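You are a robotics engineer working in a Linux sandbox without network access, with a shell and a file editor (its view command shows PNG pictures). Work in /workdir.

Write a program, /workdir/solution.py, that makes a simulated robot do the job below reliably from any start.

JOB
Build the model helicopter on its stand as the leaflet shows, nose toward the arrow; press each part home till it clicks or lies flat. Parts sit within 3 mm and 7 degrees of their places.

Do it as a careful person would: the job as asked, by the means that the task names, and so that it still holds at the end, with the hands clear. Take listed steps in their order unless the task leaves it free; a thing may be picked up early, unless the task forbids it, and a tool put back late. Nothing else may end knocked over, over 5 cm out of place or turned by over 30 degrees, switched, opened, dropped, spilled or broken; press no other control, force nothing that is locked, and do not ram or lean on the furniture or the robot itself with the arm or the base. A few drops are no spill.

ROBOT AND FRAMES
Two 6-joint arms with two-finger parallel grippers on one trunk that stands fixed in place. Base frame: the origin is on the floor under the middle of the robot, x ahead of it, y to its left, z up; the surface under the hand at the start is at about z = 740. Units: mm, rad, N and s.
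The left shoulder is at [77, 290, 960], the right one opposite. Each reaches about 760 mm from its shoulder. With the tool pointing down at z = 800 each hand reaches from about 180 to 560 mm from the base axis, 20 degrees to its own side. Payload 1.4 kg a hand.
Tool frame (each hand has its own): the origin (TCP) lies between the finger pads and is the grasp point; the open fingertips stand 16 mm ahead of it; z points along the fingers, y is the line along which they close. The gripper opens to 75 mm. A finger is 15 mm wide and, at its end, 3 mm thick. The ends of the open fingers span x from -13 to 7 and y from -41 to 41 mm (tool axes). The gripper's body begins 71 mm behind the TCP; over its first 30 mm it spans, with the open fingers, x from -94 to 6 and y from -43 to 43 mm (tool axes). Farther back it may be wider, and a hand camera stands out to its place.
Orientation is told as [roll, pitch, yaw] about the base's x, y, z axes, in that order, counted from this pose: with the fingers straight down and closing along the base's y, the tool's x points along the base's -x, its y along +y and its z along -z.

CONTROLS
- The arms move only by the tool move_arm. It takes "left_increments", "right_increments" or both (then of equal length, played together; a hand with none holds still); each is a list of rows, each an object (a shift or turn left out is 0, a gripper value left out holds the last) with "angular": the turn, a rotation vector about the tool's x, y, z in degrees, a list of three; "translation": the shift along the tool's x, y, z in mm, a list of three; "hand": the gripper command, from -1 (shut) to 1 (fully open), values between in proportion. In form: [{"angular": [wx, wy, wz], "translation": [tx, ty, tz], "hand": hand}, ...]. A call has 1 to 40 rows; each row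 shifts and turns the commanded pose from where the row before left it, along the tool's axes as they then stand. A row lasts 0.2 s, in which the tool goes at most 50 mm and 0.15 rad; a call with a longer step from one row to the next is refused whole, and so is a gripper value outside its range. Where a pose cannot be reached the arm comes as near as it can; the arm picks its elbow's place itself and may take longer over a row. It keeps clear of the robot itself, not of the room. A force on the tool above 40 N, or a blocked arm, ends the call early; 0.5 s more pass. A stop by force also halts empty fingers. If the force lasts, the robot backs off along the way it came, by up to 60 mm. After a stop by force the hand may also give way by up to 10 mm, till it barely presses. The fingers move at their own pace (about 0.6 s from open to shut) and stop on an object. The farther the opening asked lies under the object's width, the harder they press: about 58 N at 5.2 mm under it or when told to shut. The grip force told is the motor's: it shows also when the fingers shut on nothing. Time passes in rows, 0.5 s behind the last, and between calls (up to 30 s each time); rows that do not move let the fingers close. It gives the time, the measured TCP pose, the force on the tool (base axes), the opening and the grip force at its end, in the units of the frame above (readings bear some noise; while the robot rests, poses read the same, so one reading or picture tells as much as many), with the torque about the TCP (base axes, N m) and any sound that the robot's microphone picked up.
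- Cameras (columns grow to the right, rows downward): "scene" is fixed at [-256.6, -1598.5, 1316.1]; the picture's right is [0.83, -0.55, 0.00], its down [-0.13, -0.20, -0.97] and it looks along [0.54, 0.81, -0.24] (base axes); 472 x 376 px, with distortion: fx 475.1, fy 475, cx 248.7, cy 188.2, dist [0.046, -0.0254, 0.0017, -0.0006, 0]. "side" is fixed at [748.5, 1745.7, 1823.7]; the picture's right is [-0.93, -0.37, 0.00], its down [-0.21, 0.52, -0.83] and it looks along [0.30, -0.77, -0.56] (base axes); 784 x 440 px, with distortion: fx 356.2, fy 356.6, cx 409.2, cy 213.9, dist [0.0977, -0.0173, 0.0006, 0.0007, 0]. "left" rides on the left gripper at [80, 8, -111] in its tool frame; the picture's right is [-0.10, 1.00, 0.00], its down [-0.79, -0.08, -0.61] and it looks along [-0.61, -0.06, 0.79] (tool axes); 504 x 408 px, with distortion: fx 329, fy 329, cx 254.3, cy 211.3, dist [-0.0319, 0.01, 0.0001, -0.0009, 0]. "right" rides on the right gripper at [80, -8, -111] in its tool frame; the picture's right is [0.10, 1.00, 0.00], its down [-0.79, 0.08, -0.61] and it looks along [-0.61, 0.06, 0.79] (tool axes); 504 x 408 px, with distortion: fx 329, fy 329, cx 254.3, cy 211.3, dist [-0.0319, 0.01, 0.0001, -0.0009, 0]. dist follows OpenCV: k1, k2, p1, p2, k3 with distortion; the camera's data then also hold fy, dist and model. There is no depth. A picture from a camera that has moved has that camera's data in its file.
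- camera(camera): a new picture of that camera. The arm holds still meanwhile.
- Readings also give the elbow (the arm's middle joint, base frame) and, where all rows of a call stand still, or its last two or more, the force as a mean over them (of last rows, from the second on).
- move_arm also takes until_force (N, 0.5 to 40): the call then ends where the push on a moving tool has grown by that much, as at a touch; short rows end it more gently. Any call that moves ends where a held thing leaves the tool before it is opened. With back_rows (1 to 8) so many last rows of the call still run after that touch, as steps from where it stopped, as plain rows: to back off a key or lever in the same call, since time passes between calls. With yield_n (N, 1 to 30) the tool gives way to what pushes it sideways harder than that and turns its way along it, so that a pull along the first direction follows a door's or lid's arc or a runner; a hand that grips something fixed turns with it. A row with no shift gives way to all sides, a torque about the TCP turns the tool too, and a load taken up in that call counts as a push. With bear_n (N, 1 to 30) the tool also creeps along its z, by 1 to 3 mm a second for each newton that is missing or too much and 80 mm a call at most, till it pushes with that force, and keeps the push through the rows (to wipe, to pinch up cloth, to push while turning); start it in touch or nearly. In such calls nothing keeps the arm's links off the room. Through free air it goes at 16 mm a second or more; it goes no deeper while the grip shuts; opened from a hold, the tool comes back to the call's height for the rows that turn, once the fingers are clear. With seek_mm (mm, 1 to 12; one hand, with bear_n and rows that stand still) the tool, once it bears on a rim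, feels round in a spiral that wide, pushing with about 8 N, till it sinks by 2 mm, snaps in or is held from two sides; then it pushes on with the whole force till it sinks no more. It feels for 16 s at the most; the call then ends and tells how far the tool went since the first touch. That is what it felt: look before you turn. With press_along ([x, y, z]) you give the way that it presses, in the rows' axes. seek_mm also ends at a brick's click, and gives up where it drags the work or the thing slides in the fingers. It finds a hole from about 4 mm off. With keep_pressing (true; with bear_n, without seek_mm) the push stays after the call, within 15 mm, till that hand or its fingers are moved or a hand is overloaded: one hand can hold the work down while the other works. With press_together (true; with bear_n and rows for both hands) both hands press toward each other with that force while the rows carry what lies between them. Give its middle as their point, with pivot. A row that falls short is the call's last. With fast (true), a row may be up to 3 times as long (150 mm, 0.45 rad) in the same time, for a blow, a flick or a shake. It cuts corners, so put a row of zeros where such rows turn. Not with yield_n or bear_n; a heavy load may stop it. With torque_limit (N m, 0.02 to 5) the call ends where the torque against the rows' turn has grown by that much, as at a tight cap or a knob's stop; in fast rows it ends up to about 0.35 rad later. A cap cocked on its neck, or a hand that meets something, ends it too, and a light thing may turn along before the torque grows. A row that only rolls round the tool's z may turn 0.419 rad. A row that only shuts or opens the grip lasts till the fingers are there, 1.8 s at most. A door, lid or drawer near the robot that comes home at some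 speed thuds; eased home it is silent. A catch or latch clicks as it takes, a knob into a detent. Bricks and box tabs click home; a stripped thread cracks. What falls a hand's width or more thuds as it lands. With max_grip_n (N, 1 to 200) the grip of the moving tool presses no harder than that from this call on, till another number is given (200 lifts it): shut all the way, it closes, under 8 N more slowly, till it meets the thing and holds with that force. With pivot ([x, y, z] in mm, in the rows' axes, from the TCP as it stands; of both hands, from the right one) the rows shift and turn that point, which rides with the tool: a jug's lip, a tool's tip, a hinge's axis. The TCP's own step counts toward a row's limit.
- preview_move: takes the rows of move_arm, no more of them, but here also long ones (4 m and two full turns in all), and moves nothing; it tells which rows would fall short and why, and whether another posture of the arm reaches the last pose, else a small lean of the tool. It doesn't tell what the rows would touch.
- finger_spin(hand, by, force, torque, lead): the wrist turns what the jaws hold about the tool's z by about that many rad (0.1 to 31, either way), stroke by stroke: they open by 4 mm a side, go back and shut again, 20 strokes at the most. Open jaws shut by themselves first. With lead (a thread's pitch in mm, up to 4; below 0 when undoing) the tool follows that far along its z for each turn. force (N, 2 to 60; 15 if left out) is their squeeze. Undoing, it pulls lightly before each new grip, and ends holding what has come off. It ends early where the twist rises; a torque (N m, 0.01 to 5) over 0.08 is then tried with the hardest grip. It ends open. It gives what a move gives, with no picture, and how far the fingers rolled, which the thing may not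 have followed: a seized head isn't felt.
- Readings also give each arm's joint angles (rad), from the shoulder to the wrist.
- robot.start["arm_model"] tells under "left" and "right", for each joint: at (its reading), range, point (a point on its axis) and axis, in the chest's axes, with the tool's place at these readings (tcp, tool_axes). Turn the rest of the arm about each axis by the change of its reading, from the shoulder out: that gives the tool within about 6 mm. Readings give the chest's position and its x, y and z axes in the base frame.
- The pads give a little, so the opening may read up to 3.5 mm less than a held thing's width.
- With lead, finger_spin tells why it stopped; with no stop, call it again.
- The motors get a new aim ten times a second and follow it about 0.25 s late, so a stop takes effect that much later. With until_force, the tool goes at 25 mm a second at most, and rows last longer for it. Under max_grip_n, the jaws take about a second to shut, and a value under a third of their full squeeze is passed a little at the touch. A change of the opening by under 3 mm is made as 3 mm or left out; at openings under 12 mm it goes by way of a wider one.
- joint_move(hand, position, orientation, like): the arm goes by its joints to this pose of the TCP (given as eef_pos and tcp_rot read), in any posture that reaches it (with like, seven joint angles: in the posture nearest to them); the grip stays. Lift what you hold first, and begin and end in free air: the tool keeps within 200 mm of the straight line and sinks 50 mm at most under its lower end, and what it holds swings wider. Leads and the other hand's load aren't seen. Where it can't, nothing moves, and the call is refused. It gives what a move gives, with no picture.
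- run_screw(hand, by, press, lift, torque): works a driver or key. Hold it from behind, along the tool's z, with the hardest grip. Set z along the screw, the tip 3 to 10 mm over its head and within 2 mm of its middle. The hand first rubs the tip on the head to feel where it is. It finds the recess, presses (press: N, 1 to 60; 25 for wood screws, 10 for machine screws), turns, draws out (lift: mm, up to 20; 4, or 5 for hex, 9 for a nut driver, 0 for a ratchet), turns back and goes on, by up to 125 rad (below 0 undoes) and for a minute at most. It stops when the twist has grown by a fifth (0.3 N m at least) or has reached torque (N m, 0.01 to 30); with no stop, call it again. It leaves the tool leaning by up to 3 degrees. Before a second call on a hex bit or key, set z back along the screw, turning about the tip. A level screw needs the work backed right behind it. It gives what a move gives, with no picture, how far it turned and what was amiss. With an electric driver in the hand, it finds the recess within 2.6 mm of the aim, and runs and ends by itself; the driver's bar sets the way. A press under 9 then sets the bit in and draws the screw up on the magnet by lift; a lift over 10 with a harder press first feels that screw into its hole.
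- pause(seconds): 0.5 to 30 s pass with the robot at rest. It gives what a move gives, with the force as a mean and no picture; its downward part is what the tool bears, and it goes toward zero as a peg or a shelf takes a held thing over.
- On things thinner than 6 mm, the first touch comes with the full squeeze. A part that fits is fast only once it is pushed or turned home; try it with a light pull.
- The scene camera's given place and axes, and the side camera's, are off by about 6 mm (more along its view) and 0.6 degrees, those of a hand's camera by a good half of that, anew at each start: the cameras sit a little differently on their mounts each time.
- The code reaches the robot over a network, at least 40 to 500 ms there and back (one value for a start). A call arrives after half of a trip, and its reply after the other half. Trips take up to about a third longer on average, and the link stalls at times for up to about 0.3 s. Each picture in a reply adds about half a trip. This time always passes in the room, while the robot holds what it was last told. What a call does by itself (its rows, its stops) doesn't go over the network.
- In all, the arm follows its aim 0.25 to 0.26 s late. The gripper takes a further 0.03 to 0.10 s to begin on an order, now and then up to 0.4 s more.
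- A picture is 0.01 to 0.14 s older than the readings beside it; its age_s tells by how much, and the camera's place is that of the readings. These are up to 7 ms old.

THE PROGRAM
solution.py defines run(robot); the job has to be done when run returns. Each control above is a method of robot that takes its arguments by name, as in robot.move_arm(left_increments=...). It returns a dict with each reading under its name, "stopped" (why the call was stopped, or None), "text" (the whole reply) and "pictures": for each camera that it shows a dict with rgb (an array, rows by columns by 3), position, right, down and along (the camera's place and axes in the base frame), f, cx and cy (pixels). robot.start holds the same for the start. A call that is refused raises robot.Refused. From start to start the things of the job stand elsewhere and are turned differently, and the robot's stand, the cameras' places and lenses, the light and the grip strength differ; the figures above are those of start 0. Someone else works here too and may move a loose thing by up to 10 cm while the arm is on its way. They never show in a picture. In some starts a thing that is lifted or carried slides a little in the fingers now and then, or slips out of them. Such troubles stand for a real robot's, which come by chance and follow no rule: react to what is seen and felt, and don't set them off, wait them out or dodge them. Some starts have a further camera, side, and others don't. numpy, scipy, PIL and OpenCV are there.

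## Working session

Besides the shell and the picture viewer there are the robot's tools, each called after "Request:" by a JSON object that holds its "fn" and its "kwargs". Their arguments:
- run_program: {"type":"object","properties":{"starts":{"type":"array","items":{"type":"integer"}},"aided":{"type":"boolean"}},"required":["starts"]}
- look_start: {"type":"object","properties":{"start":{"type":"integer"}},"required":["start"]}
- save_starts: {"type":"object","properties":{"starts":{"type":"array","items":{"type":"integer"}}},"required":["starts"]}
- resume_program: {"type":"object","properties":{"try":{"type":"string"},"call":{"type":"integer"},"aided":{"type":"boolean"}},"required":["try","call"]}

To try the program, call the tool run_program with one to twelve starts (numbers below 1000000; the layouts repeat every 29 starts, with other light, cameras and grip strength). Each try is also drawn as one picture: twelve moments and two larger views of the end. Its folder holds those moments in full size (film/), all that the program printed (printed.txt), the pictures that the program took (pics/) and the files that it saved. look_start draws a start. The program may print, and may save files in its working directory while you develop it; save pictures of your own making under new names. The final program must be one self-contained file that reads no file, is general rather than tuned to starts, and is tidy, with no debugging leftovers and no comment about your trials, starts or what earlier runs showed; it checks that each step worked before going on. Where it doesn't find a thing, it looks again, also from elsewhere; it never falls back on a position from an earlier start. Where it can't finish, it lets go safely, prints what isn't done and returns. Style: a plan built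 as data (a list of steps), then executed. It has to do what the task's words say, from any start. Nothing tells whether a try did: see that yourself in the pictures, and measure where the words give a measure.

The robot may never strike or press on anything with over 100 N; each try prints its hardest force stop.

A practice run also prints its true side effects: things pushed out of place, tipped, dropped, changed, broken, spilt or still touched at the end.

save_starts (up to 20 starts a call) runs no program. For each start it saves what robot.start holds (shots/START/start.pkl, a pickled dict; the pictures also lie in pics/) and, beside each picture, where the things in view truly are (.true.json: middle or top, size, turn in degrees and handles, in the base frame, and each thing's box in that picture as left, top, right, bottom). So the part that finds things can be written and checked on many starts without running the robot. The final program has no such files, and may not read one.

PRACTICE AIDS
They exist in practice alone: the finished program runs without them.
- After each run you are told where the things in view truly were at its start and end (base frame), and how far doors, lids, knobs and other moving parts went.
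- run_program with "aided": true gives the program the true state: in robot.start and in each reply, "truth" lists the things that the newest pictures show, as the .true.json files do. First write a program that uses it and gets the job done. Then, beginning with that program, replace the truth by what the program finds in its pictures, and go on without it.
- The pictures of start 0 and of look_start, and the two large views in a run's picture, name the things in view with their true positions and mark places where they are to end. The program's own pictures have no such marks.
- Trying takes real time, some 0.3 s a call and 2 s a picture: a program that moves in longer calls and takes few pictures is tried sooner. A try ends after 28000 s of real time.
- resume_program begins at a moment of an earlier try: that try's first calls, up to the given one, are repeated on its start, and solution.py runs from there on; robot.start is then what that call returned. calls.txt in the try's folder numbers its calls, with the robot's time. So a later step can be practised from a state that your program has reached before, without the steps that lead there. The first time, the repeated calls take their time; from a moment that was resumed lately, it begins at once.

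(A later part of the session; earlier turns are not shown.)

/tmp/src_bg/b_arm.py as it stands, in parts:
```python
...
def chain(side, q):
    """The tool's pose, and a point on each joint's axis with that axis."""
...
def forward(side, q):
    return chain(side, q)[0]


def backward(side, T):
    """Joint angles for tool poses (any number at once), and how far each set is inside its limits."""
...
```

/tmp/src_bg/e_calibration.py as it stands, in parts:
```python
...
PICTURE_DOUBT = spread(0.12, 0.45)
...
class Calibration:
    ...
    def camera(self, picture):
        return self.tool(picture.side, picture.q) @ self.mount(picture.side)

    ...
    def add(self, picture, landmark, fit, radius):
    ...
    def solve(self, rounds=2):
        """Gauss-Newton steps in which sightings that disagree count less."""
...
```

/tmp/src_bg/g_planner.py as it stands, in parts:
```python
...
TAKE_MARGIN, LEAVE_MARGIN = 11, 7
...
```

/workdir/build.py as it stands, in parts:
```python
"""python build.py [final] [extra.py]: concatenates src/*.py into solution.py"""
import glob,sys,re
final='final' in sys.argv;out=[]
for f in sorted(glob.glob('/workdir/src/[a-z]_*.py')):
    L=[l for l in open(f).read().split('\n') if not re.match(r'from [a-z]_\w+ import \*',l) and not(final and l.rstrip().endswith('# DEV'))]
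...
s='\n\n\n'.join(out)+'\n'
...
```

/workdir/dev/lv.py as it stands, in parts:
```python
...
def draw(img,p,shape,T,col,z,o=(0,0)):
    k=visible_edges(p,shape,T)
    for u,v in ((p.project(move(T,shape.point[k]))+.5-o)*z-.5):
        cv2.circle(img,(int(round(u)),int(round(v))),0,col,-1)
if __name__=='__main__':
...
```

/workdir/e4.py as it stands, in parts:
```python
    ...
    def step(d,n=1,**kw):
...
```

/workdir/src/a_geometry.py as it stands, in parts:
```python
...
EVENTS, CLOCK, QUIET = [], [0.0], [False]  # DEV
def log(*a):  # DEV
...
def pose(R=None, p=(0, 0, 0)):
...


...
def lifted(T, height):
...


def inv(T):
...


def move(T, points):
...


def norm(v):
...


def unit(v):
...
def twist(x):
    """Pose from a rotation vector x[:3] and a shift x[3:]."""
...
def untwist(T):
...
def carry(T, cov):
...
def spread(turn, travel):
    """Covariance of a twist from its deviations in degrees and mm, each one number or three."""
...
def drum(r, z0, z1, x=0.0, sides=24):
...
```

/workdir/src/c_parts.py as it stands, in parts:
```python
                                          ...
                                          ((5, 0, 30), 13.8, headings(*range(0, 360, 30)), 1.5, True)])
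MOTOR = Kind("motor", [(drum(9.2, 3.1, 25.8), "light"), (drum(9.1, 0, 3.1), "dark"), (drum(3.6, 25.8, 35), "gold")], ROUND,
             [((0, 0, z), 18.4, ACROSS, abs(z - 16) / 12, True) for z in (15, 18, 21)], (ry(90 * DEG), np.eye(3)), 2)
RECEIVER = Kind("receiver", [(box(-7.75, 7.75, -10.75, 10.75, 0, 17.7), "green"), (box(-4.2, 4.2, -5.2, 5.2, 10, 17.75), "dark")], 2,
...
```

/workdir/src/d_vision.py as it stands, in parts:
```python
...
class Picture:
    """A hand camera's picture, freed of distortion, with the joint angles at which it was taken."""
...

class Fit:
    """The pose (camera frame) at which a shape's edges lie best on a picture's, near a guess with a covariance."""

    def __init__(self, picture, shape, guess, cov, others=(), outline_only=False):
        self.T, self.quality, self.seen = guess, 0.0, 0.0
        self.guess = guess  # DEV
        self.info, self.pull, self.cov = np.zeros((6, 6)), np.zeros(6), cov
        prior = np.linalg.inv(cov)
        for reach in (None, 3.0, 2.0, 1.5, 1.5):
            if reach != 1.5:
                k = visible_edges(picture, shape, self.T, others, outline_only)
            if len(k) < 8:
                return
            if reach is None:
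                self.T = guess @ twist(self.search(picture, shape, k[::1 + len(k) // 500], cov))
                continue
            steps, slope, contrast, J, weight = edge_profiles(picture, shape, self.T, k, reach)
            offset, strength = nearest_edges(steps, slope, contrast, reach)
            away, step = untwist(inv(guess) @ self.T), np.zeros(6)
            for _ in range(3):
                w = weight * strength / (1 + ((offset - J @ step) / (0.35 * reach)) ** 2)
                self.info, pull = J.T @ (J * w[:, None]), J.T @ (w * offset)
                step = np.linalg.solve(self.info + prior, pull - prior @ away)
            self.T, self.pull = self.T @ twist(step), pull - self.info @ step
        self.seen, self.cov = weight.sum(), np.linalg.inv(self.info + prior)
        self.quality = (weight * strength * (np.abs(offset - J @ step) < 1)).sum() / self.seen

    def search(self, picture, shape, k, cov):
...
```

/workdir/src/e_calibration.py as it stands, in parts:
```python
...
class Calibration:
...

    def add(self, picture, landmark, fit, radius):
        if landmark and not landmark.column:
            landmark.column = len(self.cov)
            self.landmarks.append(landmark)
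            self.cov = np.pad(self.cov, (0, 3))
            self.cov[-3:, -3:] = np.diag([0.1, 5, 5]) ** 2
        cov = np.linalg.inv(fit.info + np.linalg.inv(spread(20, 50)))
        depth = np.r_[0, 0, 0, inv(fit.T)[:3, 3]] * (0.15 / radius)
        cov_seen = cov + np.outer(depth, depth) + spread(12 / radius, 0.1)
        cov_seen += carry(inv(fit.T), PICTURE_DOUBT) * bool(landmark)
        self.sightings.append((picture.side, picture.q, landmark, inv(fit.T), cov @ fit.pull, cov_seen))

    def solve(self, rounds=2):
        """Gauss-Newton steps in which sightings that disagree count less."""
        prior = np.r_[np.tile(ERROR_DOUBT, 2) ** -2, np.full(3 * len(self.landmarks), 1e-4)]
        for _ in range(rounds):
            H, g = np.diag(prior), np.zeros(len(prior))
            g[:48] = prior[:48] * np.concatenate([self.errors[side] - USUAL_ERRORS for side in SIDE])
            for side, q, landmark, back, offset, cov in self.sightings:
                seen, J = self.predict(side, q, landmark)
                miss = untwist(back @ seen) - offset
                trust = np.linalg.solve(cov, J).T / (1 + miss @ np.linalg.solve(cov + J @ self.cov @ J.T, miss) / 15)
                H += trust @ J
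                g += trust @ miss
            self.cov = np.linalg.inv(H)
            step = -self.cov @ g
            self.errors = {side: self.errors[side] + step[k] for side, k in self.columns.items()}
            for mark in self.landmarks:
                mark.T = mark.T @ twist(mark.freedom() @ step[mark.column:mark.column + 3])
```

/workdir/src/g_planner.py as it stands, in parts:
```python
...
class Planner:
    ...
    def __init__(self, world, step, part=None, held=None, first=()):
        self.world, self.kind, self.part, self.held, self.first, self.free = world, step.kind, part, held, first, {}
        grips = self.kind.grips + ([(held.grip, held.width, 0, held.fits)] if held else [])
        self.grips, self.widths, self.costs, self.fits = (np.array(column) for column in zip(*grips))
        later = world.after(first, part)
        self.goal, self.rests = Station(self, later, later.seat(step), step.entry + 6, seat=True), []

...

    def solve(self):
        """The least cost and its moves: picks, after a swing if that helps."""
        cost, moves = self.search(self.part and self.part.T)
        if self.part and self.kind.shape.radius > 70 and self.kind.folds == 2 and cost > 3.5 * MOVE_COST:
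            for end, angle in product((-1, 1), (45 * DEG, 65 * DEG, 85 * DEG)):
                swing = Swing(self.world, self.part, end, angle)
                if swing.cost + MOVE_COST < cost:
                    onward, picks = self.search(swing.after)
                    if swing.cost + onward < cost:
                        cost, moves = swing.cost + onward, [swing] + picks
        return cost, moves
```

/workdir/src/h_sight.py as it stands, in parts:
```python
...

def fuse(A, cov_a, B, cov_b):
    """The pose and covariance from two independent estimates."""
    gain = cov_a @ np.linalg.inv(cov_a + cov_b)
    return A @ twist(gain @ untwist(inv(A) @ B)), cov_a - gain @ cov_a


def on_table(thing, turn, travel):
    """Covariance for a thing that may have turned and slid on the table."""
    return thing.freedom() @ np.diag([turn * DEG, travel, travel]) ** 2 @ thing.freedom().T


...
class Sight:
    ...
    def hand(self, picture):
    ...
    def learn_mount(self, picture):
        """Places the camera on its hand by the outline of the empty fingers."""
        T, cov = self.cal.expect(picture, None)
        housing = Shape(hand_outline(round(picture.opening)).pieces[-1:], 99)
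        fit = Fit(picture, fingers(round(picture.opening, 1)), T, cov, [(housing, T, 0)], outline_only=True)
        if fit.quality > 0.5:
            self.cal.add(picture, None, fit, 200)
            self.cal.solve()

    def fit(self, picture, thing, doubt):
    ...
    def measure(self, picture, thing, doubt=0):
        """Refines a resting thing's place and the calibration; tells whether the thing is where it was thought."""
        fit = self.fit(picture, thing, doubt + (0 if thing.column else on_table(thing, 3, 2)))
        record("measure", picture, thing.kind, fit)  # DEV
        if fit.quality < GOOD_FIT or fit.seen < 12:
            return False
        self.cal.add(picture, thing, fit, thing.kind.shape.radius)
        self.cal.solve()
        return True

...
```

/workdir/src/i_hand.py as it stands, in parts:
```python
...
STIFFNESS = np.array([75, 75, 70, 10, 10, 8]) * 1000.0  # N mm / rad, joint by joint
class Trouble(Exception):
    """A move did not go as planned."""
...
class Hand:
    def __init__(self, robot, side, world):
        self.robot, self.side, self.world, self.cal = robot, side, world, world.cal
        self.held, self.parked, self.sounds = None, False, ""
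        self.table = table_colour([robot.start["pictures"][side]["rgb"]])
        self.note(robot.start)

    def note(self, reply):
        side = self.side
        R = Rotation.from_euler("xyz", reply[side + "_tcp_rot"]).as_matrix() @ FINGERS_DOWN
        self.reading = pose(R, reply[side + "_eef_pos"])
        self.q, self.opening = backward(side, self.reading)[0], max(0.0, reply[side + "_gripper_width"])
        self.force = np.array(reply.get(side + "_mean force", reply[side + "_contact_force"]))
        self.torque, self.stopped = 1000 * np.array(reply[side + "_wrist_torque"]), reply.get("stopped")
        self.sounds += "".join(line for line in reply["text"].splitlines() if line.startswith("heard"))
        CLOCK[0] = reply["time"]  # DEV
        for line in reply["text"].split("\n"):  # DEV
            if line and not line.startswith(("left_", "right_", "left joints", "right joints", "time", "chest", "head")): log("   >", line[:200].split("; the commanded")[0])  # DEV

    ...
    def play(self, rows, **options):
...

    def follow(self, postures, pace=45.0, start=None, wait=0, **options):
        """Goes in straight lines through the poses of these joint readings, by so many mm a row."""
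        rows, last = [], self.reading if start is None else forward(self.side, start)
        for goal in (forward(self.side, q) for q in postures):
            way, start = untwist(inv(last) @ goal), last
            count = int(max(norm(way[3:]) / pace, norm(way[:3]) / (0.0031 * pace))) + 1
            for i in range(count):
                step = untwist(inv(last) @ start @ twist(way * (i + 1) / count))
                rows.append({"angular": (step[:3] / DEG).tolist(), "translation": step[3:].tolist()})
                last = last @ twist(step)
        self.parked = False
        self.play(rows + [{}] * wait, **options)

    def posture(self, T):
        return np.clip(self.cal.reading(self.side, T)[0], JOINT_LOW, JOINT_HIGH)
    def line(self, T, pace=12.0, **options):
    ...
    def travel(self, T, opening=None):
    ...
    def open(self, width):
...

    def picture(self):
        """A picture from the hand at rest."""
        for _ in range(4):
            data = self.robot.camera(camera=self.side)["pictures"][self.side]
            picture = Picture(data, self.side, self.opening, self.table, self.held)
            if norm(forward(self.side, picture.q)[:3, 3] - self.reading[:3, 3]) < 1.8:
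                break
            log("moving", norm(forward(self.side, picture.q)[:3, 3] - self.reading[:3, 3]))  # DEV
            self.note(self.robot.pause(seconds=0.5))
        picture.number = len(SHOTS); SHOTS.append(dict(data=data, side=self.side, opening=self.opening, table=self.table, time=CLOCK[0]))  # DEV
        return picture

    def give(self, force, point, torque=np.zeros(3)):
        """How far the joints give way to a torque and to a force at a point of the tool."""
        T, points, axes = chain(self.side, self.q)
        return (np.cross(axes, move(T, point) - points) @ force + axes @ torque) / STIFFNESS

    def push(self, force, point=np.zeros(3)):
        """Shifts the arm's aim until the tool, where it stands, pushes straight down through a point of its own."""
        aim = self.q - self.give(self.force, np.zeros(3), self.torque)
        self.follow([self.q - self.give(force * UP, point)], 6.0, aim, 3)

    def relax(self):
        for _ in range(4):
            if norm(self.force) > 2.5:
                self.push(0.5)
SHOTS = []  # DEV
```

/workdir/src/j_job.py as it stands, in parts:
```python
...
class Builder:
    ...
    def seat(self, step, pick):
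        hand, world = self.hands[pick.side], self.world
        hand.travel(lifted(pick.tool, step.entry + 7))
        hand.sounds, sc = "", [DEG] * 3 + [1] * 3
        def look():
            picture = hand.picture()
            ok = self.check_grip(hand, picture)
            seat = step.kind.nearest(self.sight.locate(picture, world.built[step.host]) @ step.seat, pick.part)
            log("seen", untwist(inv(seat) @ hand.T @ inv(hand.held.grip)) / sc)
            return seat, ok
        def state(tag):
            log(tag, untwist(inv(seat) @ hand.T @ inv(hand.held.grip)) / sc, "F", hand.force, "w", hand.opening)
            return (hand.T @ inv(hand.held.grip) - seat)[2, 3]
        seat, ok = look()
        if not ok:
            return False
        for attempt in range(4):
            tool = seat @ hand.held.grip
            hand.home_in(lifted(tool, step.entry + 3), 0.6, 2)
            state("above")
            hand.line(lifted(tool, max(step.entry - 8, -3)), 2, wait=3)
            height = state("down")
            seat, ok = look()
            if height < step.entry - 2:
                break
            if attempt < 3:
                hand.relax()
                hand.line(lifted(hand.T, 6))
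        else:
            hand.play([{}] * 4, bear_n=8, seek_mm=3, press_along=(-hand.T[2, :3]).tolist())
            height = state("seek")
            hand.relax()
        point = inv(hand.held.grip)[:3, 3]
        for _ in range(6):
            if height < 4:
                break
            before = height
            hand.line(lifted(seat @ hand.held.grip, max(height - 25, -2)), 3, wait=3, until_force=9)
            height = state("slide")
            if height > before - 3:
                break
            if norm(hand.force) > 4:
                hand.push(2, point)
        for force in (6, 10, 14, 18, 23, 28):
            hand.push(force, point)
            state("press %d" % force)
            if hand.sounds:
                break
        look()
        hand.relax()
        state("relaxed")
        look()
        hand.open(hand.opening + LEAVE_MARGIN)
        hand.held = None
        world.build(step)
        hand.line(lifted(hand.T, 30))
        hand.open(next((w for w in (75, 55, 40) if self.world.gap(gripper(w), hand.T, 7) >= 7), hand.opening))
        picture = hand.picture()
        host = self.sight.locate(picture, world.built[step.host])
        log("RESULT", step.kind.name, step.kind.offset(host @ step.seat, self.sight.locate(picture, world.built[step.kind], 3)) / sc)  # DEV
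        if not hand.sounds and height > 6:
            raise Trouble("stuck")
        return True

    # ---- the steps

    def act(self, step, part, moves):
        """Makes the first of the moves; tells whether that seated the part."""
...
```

View /workdir/v/a.png

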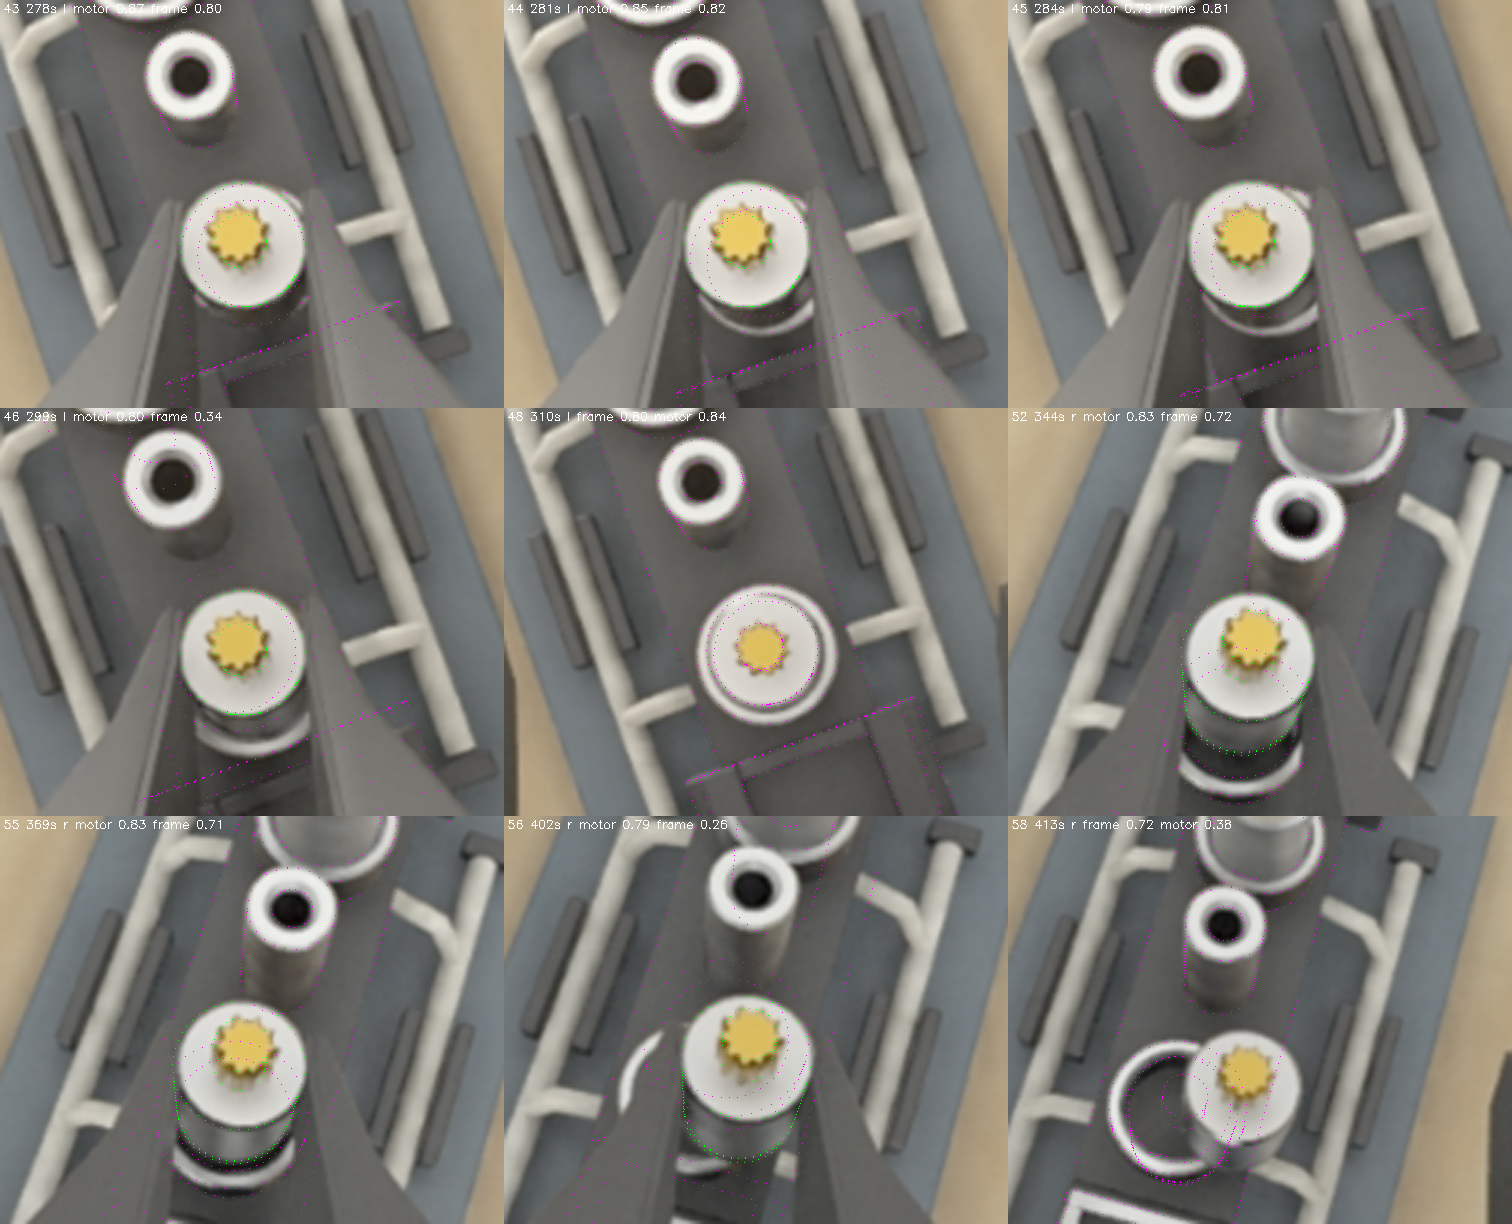

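```bash
cd /workdir && sed -i 's/cv2.circle(img,(int(round(u)),int(round(v))),0,col,-1)/cv2.circle(img,(int(round(u)),int(round(v))),1 if z>1.5 else 0,col,-1)/' dev/lv.py && python dev/lv.py 016_start0 50 52 55 z=3.5 bright o=b c=3 && python dev/lv.py 016_start2 list | tail -12 && python dev/lv.py 016_start2 $(python dev/lv.py 016_start2 list | grep "held:motor" | cut -d' ' -f1 | sed -n '2p;4p;7p') z=3.5 bright o=c && python -c "
import cv2,numpy as np
cv2.imwrite('v/a.png',np.vstack([cv2.imread('v/b.png'),cv2.imread('v/c.png')]))"
```

```text
36 249 l held:frame:0.59 locate:landing gear:0.72
37 253 l locate:landing gear:0.71 locate:frame:0.66
38 261 l measure:motor:0.52
39 267 l grip:motor:0.54
40 277 l held:motor:0.81 locate:frame:0.67
41 281 l held:motor:0.86 locate:frame:0.65
42 291 l held:motor:0.88 locate:frame:0.66
43 298 l held:motor:0.86 locate:frame:0.65
44 307 l held:motor:0.84 locate:frame:0.67
45 345 l held:motor:0.57 locate:frame:0.43
46 351 l held:motor:0.58 locate:frame:0.65
47 356 l locate:frame:0.67 locate:motor:0.58
```

View /workdir/v/a.png

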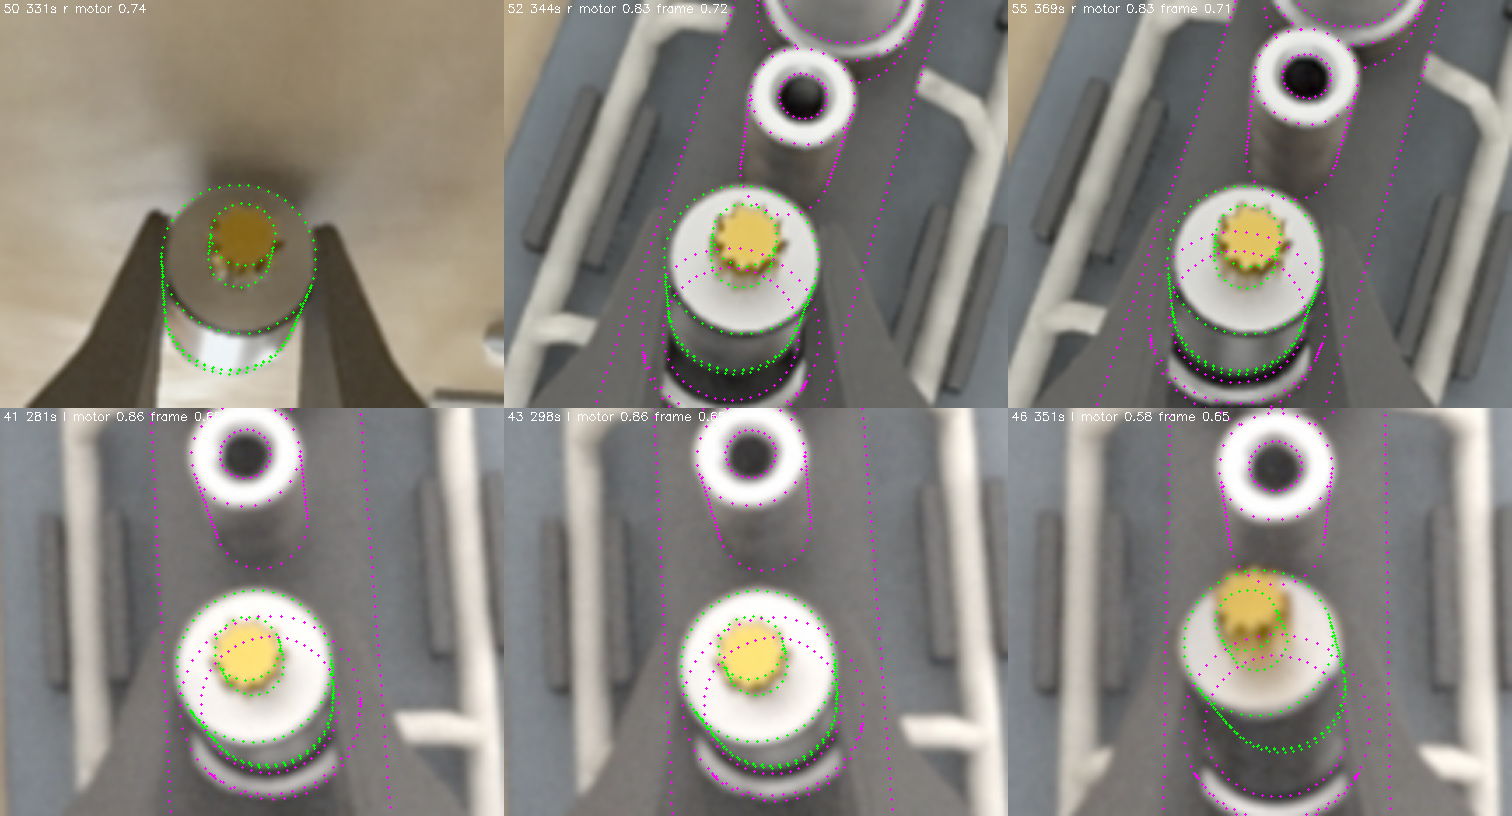

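```bash
cd /workdir && python - <<'EOF'
import re
p='/workdir/src/i_hand.py';s=open(p).read()
s=s.replace('''        self.held, self.parked, self.sounds = None, False, ""
''','''        self.held, self.parked, self.sounds, self.bias = None, False, "", np.zeros(6)
''')
s=s.replace('''        self.reading = pose(R, reply[side + "_eef_pos"])
        self.q, self.opening = backward(side, self.reading)[0], max(0.0, reply[side + "_gripper_width"])
''','''        self.q = backward(side, pose(R, reply[side + "_eef_pos"]))[0] + self.bias
        self.opening = max(0.0, reply[side + "_gripper_width"])
''')
s=s.replace('''        self.torque, self.stopped = 1000 * np.array(reply[side + "_wrist_torque"]), reply.get("stopped")
''','''        self.stopped = reply.get("stopped")
''')
s=s.replace('''start=None, wait=0, **options):''','''start=None, wait=2, **options):''')
s=s.replace("rows, last = [], self.reading if start is None else forward(self.side, start)","rows, last = [], forward(self.side, self.q if start is None else start)")
s=s.replace('''self.play(rows + [{}] * wait, **options)
''','''self.play(rows + [{}] * wait, **options)
        self.aim = self.q if self.stopped else postures[-1]
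''')
i=s.index('    def picture(self)')
s=s[:i]+'''    def picture(self):
        """A picture from the hand at rest; the hand's readings are brought into line with the camera's."""
        for _ in range(4):
            data = self.robot.camera(camera=self.side)["pictures"][self.side]
            picture = Picture(data, self.side, self.opening, self.table, self.held)
            if norm((forward(self.side, picture.q) - forward(self.side, self.q - self.bias))[:3, 3]) < 1.8:
                break
            log("moving")  # DEV
            self.note(self.robot.pause(seconds=0.5))
        self.bias, self.aim, self.q = self.bias + picture.q - self.q, self.aim + picture.q - self.q, picture.q
        picture.number = len(SHOTS); SHOTS.append(dict(data=data, side=self.side, opening=self.opening, table=self.table, time=CLOCK[0]))  # DEV
        return picture

    def bear(self, force, point):
        """Shifts the arm's aim so that its soft joints push straight down with a force, through a point of the tool."""
        T, points, axes = chain(self.side, self.q)
        give = np.cross(axes, move(T, point) - points)[:, 2] * (force - self.force[2]) / STIFFNESS
        self.follow([self.aim - give], 5.0, self.aim, 3)

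    def relax(self):
        """Brings the arm's aim back to where the tool is, so that it no longer pushes."""
        for _ in range(3):
            self.follow([self.q], 8.0, self.aim)
            if self.force[2] < 2.5:
                break
SHOTS = []  # DEV
'''
s=s.replace('''        self.note(robot.start)
''','''        self.note(robot.start)
        self.aim = self.q
''')
open(p,'w').write(s)

p='/workdir/src/d_vision.py';s=open(p).read()
s=s.replace('''        self.seen, self.cov = weight.sum(), np.linalg.inv(self.info + prior)
        self.quality = (weight * strength * (np.abs(offset - J @ step) < 1)).sum() / self.seen
''','''        self.seen = weight.sum()
        self.quality = (weight * strength * (np.abs(offset - J @ step) < 1)).sum() / self.seen
        self.settle(picture, shape.point[k], guess, cov)

    def settle(self, picture, points, guess, cov):
        """Weighs the fit against the guess; an outline that is slightly too wide makes a thing seem nearer."""
        X, eye = move(self.T, points), inv(self.T)[:3, 3] - points.mean(0)
        size = norm(unit(X) - unit(X.mean(0))).mean() * norm(eye)
        depth = np.r_[0, 0, 0, eye] * (0.003 + 0.12 / size)
        self.own_cov = np.linalg.inv(self.info + np.linalg.inv(spread(20, 50)))
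        self.own = self.T @ twist(self.own_cov @ self.pull)
        self.own_cov = self.own_cov + np.outer(depth, depth) + spread(6 / size, 0.08)
        self.T, self.cov = fuse(guess, cov, self.own, self.own_cov)
''')
s=s.replace('''class Fit:''','''def fuse(A, cov_a, B, cov_b):
    """The pose and covariance from two independent estimates."""
    gain = cov_a @ np.linalg.inv(cov_a + cov_b)
    return A @ twist(gain @ untwist(inv(A) @ B)), cov_a - gain @ cov_a


class Fit:''')
s=s.replace('''        self.T, self.quality, self.seen = guess, 0.0, 0.0
''','''        self.T, self.cov, self.quality, self.seen = guess, cov, 0.0, 0.0
''')
s=s.replace('''        self.info, self.pull, self.cov = np.zeros((6, 6)), np.zeros(6), cov
''','')
s=s.replace("self.info, pull = J.T","info, pull = J.T").replace("np.linalg.solve(self.info + prior","np.linalg.solve(info + prior")
s=s.replace("self.T, self.pull = self.T @ twist(step), pull - self.info @ step","self.T = self.T @ twist(step)")
s=s.replace("self.settle(picture, shape.point[k], guess, cov)","self.settle(shape.point[k], info, pull - info @ step, guess)")
s=s.replace("def settle(self, picture, points, guess, cov):","def settle(self, points, info, pull, guess):")
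s=s.replace("np.linalg.inv(self.info + np.linalg.inv(spread(20, 50)))","np.linalg.inv(info + np.linalg.inv(spread(20, 50)))").replace("self.own_cov @ self.pull","self.own_cov @ pull").replace("fuse(guess, cov, self.own","fuse(guess, self.cov, self.own")
open(p,'w').write(s)

p='/workdir/src/e_calibration.py';s=open(p).read()
i=s.index("        cov = np.linalg.inv(fit.info");j=s.index("    def solve")
s=s[:i]+'''        cov = fit.own_cov + carry(inv(fit.own), PICTURE_DOUBT) * bool(landmark)
        self.sightings.append((picture.side, picture.q, landmark, inv(fit.own), cov))

'''+s[j:]
s=s.replace("def add(self, picture, landmark, fit, radius)","def add(self, picture, landmark, fit)").replace("back, offset, cov in","back, cov in").replace("untwist(back @ seen) - offset","untwist(back @ seen)")
open(p,'w').write(s)

p='/workdir/src/h_sight.py';s=open(p).read()
i=s.index("def fuse(");j=s.index("def on_table")
s=s[:i]+s[j:]
s=s.replace("self.cal.add(picture, None, fit, 200)","self.cal.add(picture, None, fit)").replace("self.cal.add(picture, thing, fit, thing.kind.shape.radius)","self.cal.add(picture, thing, fit)")
open(p,'w').write(s)

p='/workdir/src/c_parts.py';s=open(p).read()
s=s.replace('(drum(9.2, 3.1, 25.8), "light"), (drum(9.1, 0, 3.1), "dark")','(drum(9.05, 3.1, 25.8), "light"), (drum(9.0, 0, 3.1), "dark")').replace("((0, 0, z), 18.4,","((0, 0, z), 18,")
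open(p,'w').write(s)

p='/workdir/src/j_job.py';s=open(p).read()
i=s.index('        for attempt in range(4):');j=s.index('        hand.open(hand.opening + LEAVE_MARGIN)')
s=s[:i]+'''        point = inv(hand.held.grip)[:3, 3]
        for attempt in range(8):
            tool = seat @ hand.held.grip
            for h in (8, 5, 2.5):
                hand.line(lifted(tool, step.entry + h), 3)
            state("above")
            hand.line(lifted(tool, step.entry - 6), 2, wait=3)
            height = state("down")
            if height > step.entry - 3:
                hand.bear(6, point)
                height = state("bear") + 0.25 * hand.force[2]
            if height < step.entry - 3:
                break
            seat, ok = look()
            hand.relax()
            hand.line(lifted(seat @ hand.held.grip, step.entry + 13))
        else:
            raise Trouble("no entry")
        for _ in range(6):
            if height < 4:
                break
            before = height
            hand.follow([hand.posture(lifted(seat @ hand.held.grip, max(height - 30, -1)))], 3, hand.aim, 3, until_force=10)
            height = state("slide")
            if height > before - 3:
                break
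        for force in (6, 10, 14, 18, 23, 28):
            hand.bear(force, point)
            state("press %d" % force)
            if hand.sounds or step.kind is MOTOR and force > 6:
                break
        hand.relax()
        height = state("relaxed")
        look()
'''+s[j:]
s=s.replace("hand.travel(lifted(pick.tool, step.entry + 7))","hand.travel(lifted(pick.tool, step.entry + 12))")
open(p,'w').write(s)
p='/workdir/src/g_planner.py';s=open(p).read()
s=s.replace("step.entry + 6, seat=True","step.entry + 10, seat=True")
open(p,'w').write(s)
EOF
grep -n "reading" src/i_hand.py src/j_job.py; python build.py STEPS=14
```

```text
src/i_hand.py:50:        """Goes in straight lines through the poses of these joint readings, by so many mm a row."""
src/i_hand.py:64:        return np.clip(self.cal.reading(self.side, T)[0], JOINT_LOW, JOINT_HIGH)
src/i_hand.py:146:        """A picture from the hand at rest; the hand's readings are brought into line with the camera's."""
src/j_job.py:45:        postures, room = self.cal.reading(hand.side, tools)
1698 lines
```

Request:
{"fn": "run_program", "kwargs": {"starts": [0,2]}}

```text
start 0: the program ran to its end; ended at 387 s after 208 calls; force stops 0; side effects: mh motor0 is still touched; picture: runs/017_start0/film.png
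truly, at the start (base frame, mm): building stand middle [475.0, -10.0, 749.0], turned -90.0 degrees; flight battery middle [559.0, 420.0, 749.0], turned -98.0 degrees; swashplate middle [281.0, -204.0, 746.0], turned 137.0 degrees; lower rotor middle [628.0, 119.0, 747.0], turned -93.0 degrees; rotor spacer middle [568.0, 37.0, 749.0], turned -140.0 degrees; upper rotor middle [649.0, -174.0, 747.0], turned -93.0 degrees; landing gear middle [357.0, 197.0, 757.0], turned 132.0 degrees; helicopter frame middle [526.0, 211.0, 758.0], turned -80.0 degrees; motor middle [346.0, -267.0, 749.0], turned 82.0 degrees; motor middle [475.0, -350.0, 749.0], turned 86.0 degrees; main shaft middle [566.0, -383.0, 756.0], turned 164.0 degrees; receiver middle [551.0, -151.0, 749.0], turned 91.0 degrees; tail boom middle [410.0, -190.0, 757.0], turned 169.0 degrees; canopy middle [473.0, 423.0, 761.0], turned 73.0 degrees; flybar middle [346.0, -20.0, 749.0], turned 119.0 degrees; shaft block middle [572.0, -280.0, 755.0], turned -90.0 degrees
truly, at the end (base frame, mm): building stand middle [475.0, -10.0, 749.0], turned -90.0 degrees; flight battery middle [559.0, 420.0, 749.0], turned -98.0 degrees; swashplate middle [281.0, -204.0, 746.0], turned 137.0 degrees; lower rotor middle [628.0, 119.0, 747.0], turned -93.0 degrees; rotor spacer middle [568.0, 37.0, 749.0], turned -140.0 degrees; upper rotor middle [649.0, -174.0, 747.0], turned -93.0 degrees; landing gear middle [475.0, -10.0, 769.0], turned 91.0 degrees; helicopter frame middle [475.0, -5.0, 798.0], turned -88.0 degrees; motor middle [473.0, 22.0, 823.0], turned 76.0 degrees; motor middle [475.0, -350.0, 749.0], turned 86.0 degrees; main shaft middle [566.0, -383.0, 756.0], turned 164.0 degrees; receiver middle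 [551.0, -151.0, 749.0], turned 91.0 degrees; tail boom middle [410.0, -190.0, 757.0], turned 169.0 degrees; canopy middle [473.0, 423.0, 761.0], turned 73.0 degrees; flybar middle [346.0, -20.0, 749.0], turned 119.0 degrees; shaft block middle [572.0, -280.0, 755.0], turned -90.0 degrees
1.1  8.3] F [-2.5  0.6  1.6] w 17.5
  308 bear [-0.1  0.6  0.1 -2.2 -0.5  6.1] F [1.4 0.6 6.4] w 17.5
  308 in hand [ 0.  -0.2  0. ] [ 0.2  0.  -0.3] q 0.84
  308    locate frame [ 0.   0.1  1.5 -2.5  0.5 -1.1] q 0.8 554
  308 seen [-0.1  0.3  0.1 -1.5 -0.4  5.7]
  316 above [-0.4  0.   0.1  0.7 -1.4 10.8] F [0.5 0.3 0. ] w 17.5
  318 down [-0.3  0.2  0.  -0.6 -1.1  8.1] F [-0.5  0.3  1.1] w 17.5
  321 bear [-0.3  0.3 -0.1 -1.1 -0.1  6.1] F [0.8 0.9 7. ] w 17.5
  321 in hand [ 0.1 -0.1  0. ] [ 0.1  0.  -0.3] q 0.82
  321    locate frame [ 0.   0.1  1.3 -1.9 -0.1 -1.2] q 0.81 556
  321 seen [-0.3  0.1 -0.  -0.2 -0.3  5.9]
  329 above [ 0.1  0.1  0.4 -0.6  0.7 11.7] F [0.4 0.1 0.2] w 17.5
  331 down [ 0.2  0.4  0.1 -0.8 -0.9  7.5] F [-0.5  0.4  1.1] w 17.5
  334 bear [ 0.2  0.3 -0.  -0.9 -0.5  5.5] F [0.2 0.5 6.4] w 17.5
  334 in hand [-0.  -0.1 -0. ] [ 0.1  0.  -0.3] q 0.84
  334    locate frame [ 0.1  0.1  1.5 -2.2  0.2 -1.1] q 0.8 551
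  334 seen [ 0.2  0.3 -0.1 -1.5 -0.4  5. ]
  341 above [-0.4 -0.2 -0.   0.2 -1.3 13. ] F [-3.4  0.6  0.1] w 17.5
  344 down [ 0.   0.6 -0.1 -0.5 -1.   7.3] F [-0.5 -0.3  1. ] w 17.5
  346 bear [ 0.   0.5 -0.  -0.3 -0.7  5.1] F [0.7 0.  6.2] w 17.5
  346 in hand [-0.  -0.1 -0. ] [ 0.1 -0.  -0.2] q 0.84
  346    locate frame [ 0.1  0.1  1.6 -3.4  0.8 -1.4] q 0.81 556
  346 seen [ 0.   0.3  0.  -1.2 -0.3  5.1]
  354 above [-0.3  0.2  0.2 -0.4 -0.4 14.8] F [ 0.  -0.   0.1] w 17.5
  357 down [-0.6  0.7 -0.6 -1.9 -0.5  7.4] F [-1.4  0.7  1.1] w 17.5
  359 bear [-0.5  0.5 -0.7 -1.8 -0.   5.4] F [1.4 0.8 6.9] w 17.5
  359 in hand [ 0.  -0.1  0. ] [ 0.   0.  -0.2] q 0.83
  359    locate frame [-0.   0.2  1.5 -2.2  0.4 -1.2] q 0.8 577
  359 seen [-0.6  0.4 -0.6 -0.6 -0.4  5. ]
  367 above [-0.3  0.   0.  -0.3 -0.6 11.6] F [-0.8  0.1  0. ] w 17.5
  369 down [-0.1  0.3  0.1 -1.2 -0.8  7.1] F [-2.9  0.8  1.8] w 17.5
  371 bear [ 0.3  0.2 -0.1 -0.8 -0.4  5.4] F [-2.   0.6  5.6] w 17.5
  371 in hand [-0. -0.  0.] [-0.  -0.  -0.2] q 0.85
  371    locate frame [ 0.   0.1  1.4 -1.8 -0.1 -0.8] q 0.8 556
  371 seen [ 0.4  0.2 -0.2 -0.3 -0.4  5.2]
  379 above [-0.  -0.   0.1  0.1 -0.3 11.9] F [-1.9  0.4  0.2] w 17.5
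  381 down [-0.3  0.3  0.  -0.8 -1.7  6.9] F [-0.1  0.3  2. ] w 17.5
  383 bear [-0.5  0.4 -0.3 -0.5 -1.2  5.1] F [-1.3  0.8  5.4] w 17.5
  383 in hand [ 0.  -0.1  0. ] [ 0.   0.  -0.2] q 0.85
  383    locate frame [ 0.   0.1  1.4 -2.1  0.1 -1. ] q 0.8 575
  383 seen [-0.5  0.2 -0.2 -0.7 -1.3  5.1]
Not done: no entry
  386 cpu 58.03

start 2: the program ran to its end; ended at 541 s after 263 calls; force stops 0; side effects: mh receiver is still touched; picture: runs/017_start2/film.png
truly, at the start (base frame, mm): building stand middle [385.0, 79.0, 749.0], turned 47.0 degrees; flight battery middle [394.0, 509.0, 749.0], turned -70.0 degrees; swashplate middle [280.0, -193.0, 746.0], turned 14.0 degrees; lower rotor middle [627.0, 175.0, 747.0], turned -90.0 degrees; rotor spacer middle [511.0, 20.0, 749.0], turned -97.0 degrees; upper rotor middle [644.0, -117.0, 747.0], turned -92.0 degrees; landing gear middle [314.0, 279.0, 757.0], turned -175.0 degrees; helicopter frame middle [549.0, 238.0, 758.0], turned -100.0 degrees; motor middle [458.0, -68.0, 749.0], turned -64.0 degrees; motor middle [588.0, -37.0, 749.0], turned 139.0 degrees; main shaft middle [533.0, -238.0, 756.0], turned -3.0 degrees; receiver middle [314.0, -302.0, 749.0], turned 97.0 degrees; tail boom middle [569.0, -326.0, 757.0], turned -26.0 degrees; canopy middle [569.0, 514.0, 761.0], turned 110.0 degrees; flybar middle [391.0, -136.0, 749.0], turned -5.0 degrees; shaft block middle [572.0, -230.0, 755.0], turned -90.0 degrees
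truly, at the end (base frame, mm): building stand middle [385.0, 79.0, 749.0], turned 47.0 degrees; flight battery middle [394.0, 509.0, 749.0], turned -70.0 degrees; swashplate middle [280.0, -193.0, 746.0], turned 14.0 degrees; lower rotor middle [627.0, 175.0, 747.0], turned -90.0 degrees; rotor spacer middle [511.0, 20.0, 749.0], turned -97.0 degrees; upper rotor middle [644.0, -117.0, 747.0], turned -92.0 degrees; landing gear middle [385.0, 79.0, 769.0], turned 47.0 degrees; helicopter frame middle [381.0, 75.0, 798.0], turned 47.0 degrees; motor middle [404.0, 100.0, 807.0], turned -55.0 degrees; motor middle [365.0, 58.0, 807.0], turned -132.0 degrees; main shaft middle [533.0, -238.0, 756.0], turned -3.0 degrees; receiver middle [425.0, 120.0, 807.0], turned -133.0 degrees; tail boom middle [569.0, -326.0, 757.0], turned -26.0 degrees; canopy middle [569.0, 514.0, 761.0], turned 110.0 degrees; flybar middle [391.0, -136.0, 749.0], turned -5.0 degrees; helicopter leaflet middle [762.0, 306.0, 873.0], turned -90.0 degrees
 0.4 -0.   4.5] w 21.1
  460 bear [-0.1 -0.3 -0.   0.1  0.   6.2] F [-0.9 -0.9  4.2] w 21.1
  460 in hand [-0.  -0.4  0. ] [ 0.2 -0.   0.2] q 0.66
  460    locate frame [-0.1 -0.1 -0.1 -0.3 -0.8 -0. ] q 0.78 293
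  460 seen [ 0.  -0.4  0.1 -0.4  0.5  5.9]
  468 above [-0.2 -0.  -0.  -1.1 -0.3  6.1] F [-0.5 -0.8  0.1] w 21.1
  470 down [-0.1 -0.2  0.  -0.4 -0.4  3.2] F [0.1 0.4 0.7] w 21.1
  473 bear [-0.2 -0.1 -0.1 -0.8 -0.5  1.5] F [-0.1 -0.2  6.2] w 21.1
  473 in hand [ 0.  -0.  -0.1] [ 0.   0.1 -0.1] q 0.55
  473    locate frame [-0.   0.  -0.1 -0.9 -1.4 -0.6] q 0.73 288
  473 seen [-0.1 -0.2 -0.2 -0.3 -0.1  1.8]
  482 above [ 0.1 -0.   0.3 -0.1  0.1  7.4] F [-0.2 -0.2  0.5] w 21.1
  484 down [ 0.1 -0.2 -0.1  0.5  0.4  6.4] F [-1.6 -1.7  4.2] w 21.1
  486 bear [ 0.2 -0.3 -0.2  0.2  0.7  6. ] F [-0.  -0.3  5.5] w 21.1
  486 in hand [-0.  -0.3 -0. ] [-0.  -0.1  0.2] q 0.65
  486    locate frame [-0.1 -0.1 -0.1 -0.3 -1.3  0.1] q 0.77 295
  486 seen [ 0.1 -0.5 -0.2 -0.4  0.7  6. ]
  494 above [-0.   0.3  0.1 -0.2 -0.4  7.3] F [-0.4 -0.3  0. ] w 21.1
  496 down [ 0.  -0.3  0.   2.1  0.   6.7] F [0.2 0.2 2. ] w 21.1
  499 bear [-0.3 -0.6 -0.   1.7 -0.2  5.6] F [-0.3 -0.5  7.1] w 21.1
  499 in hand [-0.   0.4 -0. ] [-0.1 -0.  -0.3] q 0.69
  499    locate frame [-0.1  0.3 -0.1 -0.8 -1.6 -0.5] q 0.75 279
  499 seen [-0.2 -0.5  0.   2.2  0.3  5.9]
  507 above [ 0.  -0.2 -0.1  0.4  1.3  7.7] F [-0.7 -0.3 -0.2] w 21.1
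  509 down [ 0.  -0.4 -0.3  2.5 -0.4  6.9] F [-0.1  0.6  3.1] w 21.1
  511 bear [ 0.1 -0.5 -0.1  2.  -0.2  6.2] F [-0.5  0.   5.7] w 21.1
  511 in hand [ 0.   0.2 -0. ] [ 0.   0.  -0.1] q 0.68
  511    locate frame [-0.   0.3 -0.2 -0.6 -2.  -0.2] q 0.74 276
  511 seen [ 0.  -0.4 -0.1  2.   0.5  6. ]
  519 above [ 0.1 -0.6  0.   2.2  0.  10.2] F [ 0.1  0.4 -0.2] w 21.1
  522 down [-0.  -0.6  0.1  1.8 -0.2  6.7] F [-1.7 -1.8  1.2] w 21.1
  524 bear [-0.1 -0.4  0.1  0.9 -0.2  5.6] F [-1.4 -1.2  5.9] w 21.1
  524 in hand [-0.   0.2  0. ] [-0.  -0.  -0.1] q 0.65
  524    locate frame [-0.1  0.5 -0.1 -1.1 -1.9 -0.6] q 0.73 261
  524 seen [-0.1 -0.4  0.2  1.2 -0.7  6. ]
  532 above [-0.  -0.3  0.   0.4  0.4  7.6] F [1.5 1.8 0.8] w 21.1
  535 down [-0.1 -0.1 -0.1  1.4 -0.6  7.1] F [0.5 0.6 3.2] w 21.1
  537 bear [-0.1 -0.   0.1  0.8 -0.4  6.4] F [-0.5 -0.5  4.5] w 21.1
  537 in hand [ 0.  -0.4 -0. ] [0.2 0.  0.2] q 0.69
  537    locate frame [-0.1 -0.1 -0.1 -0.2 -1.3 -0.2] q 0.78 289
  537 seen [-0.   0.2 -0.1  0.5 -1.1  5.6]
Not done: no entry
  541 cpu 62.5
```

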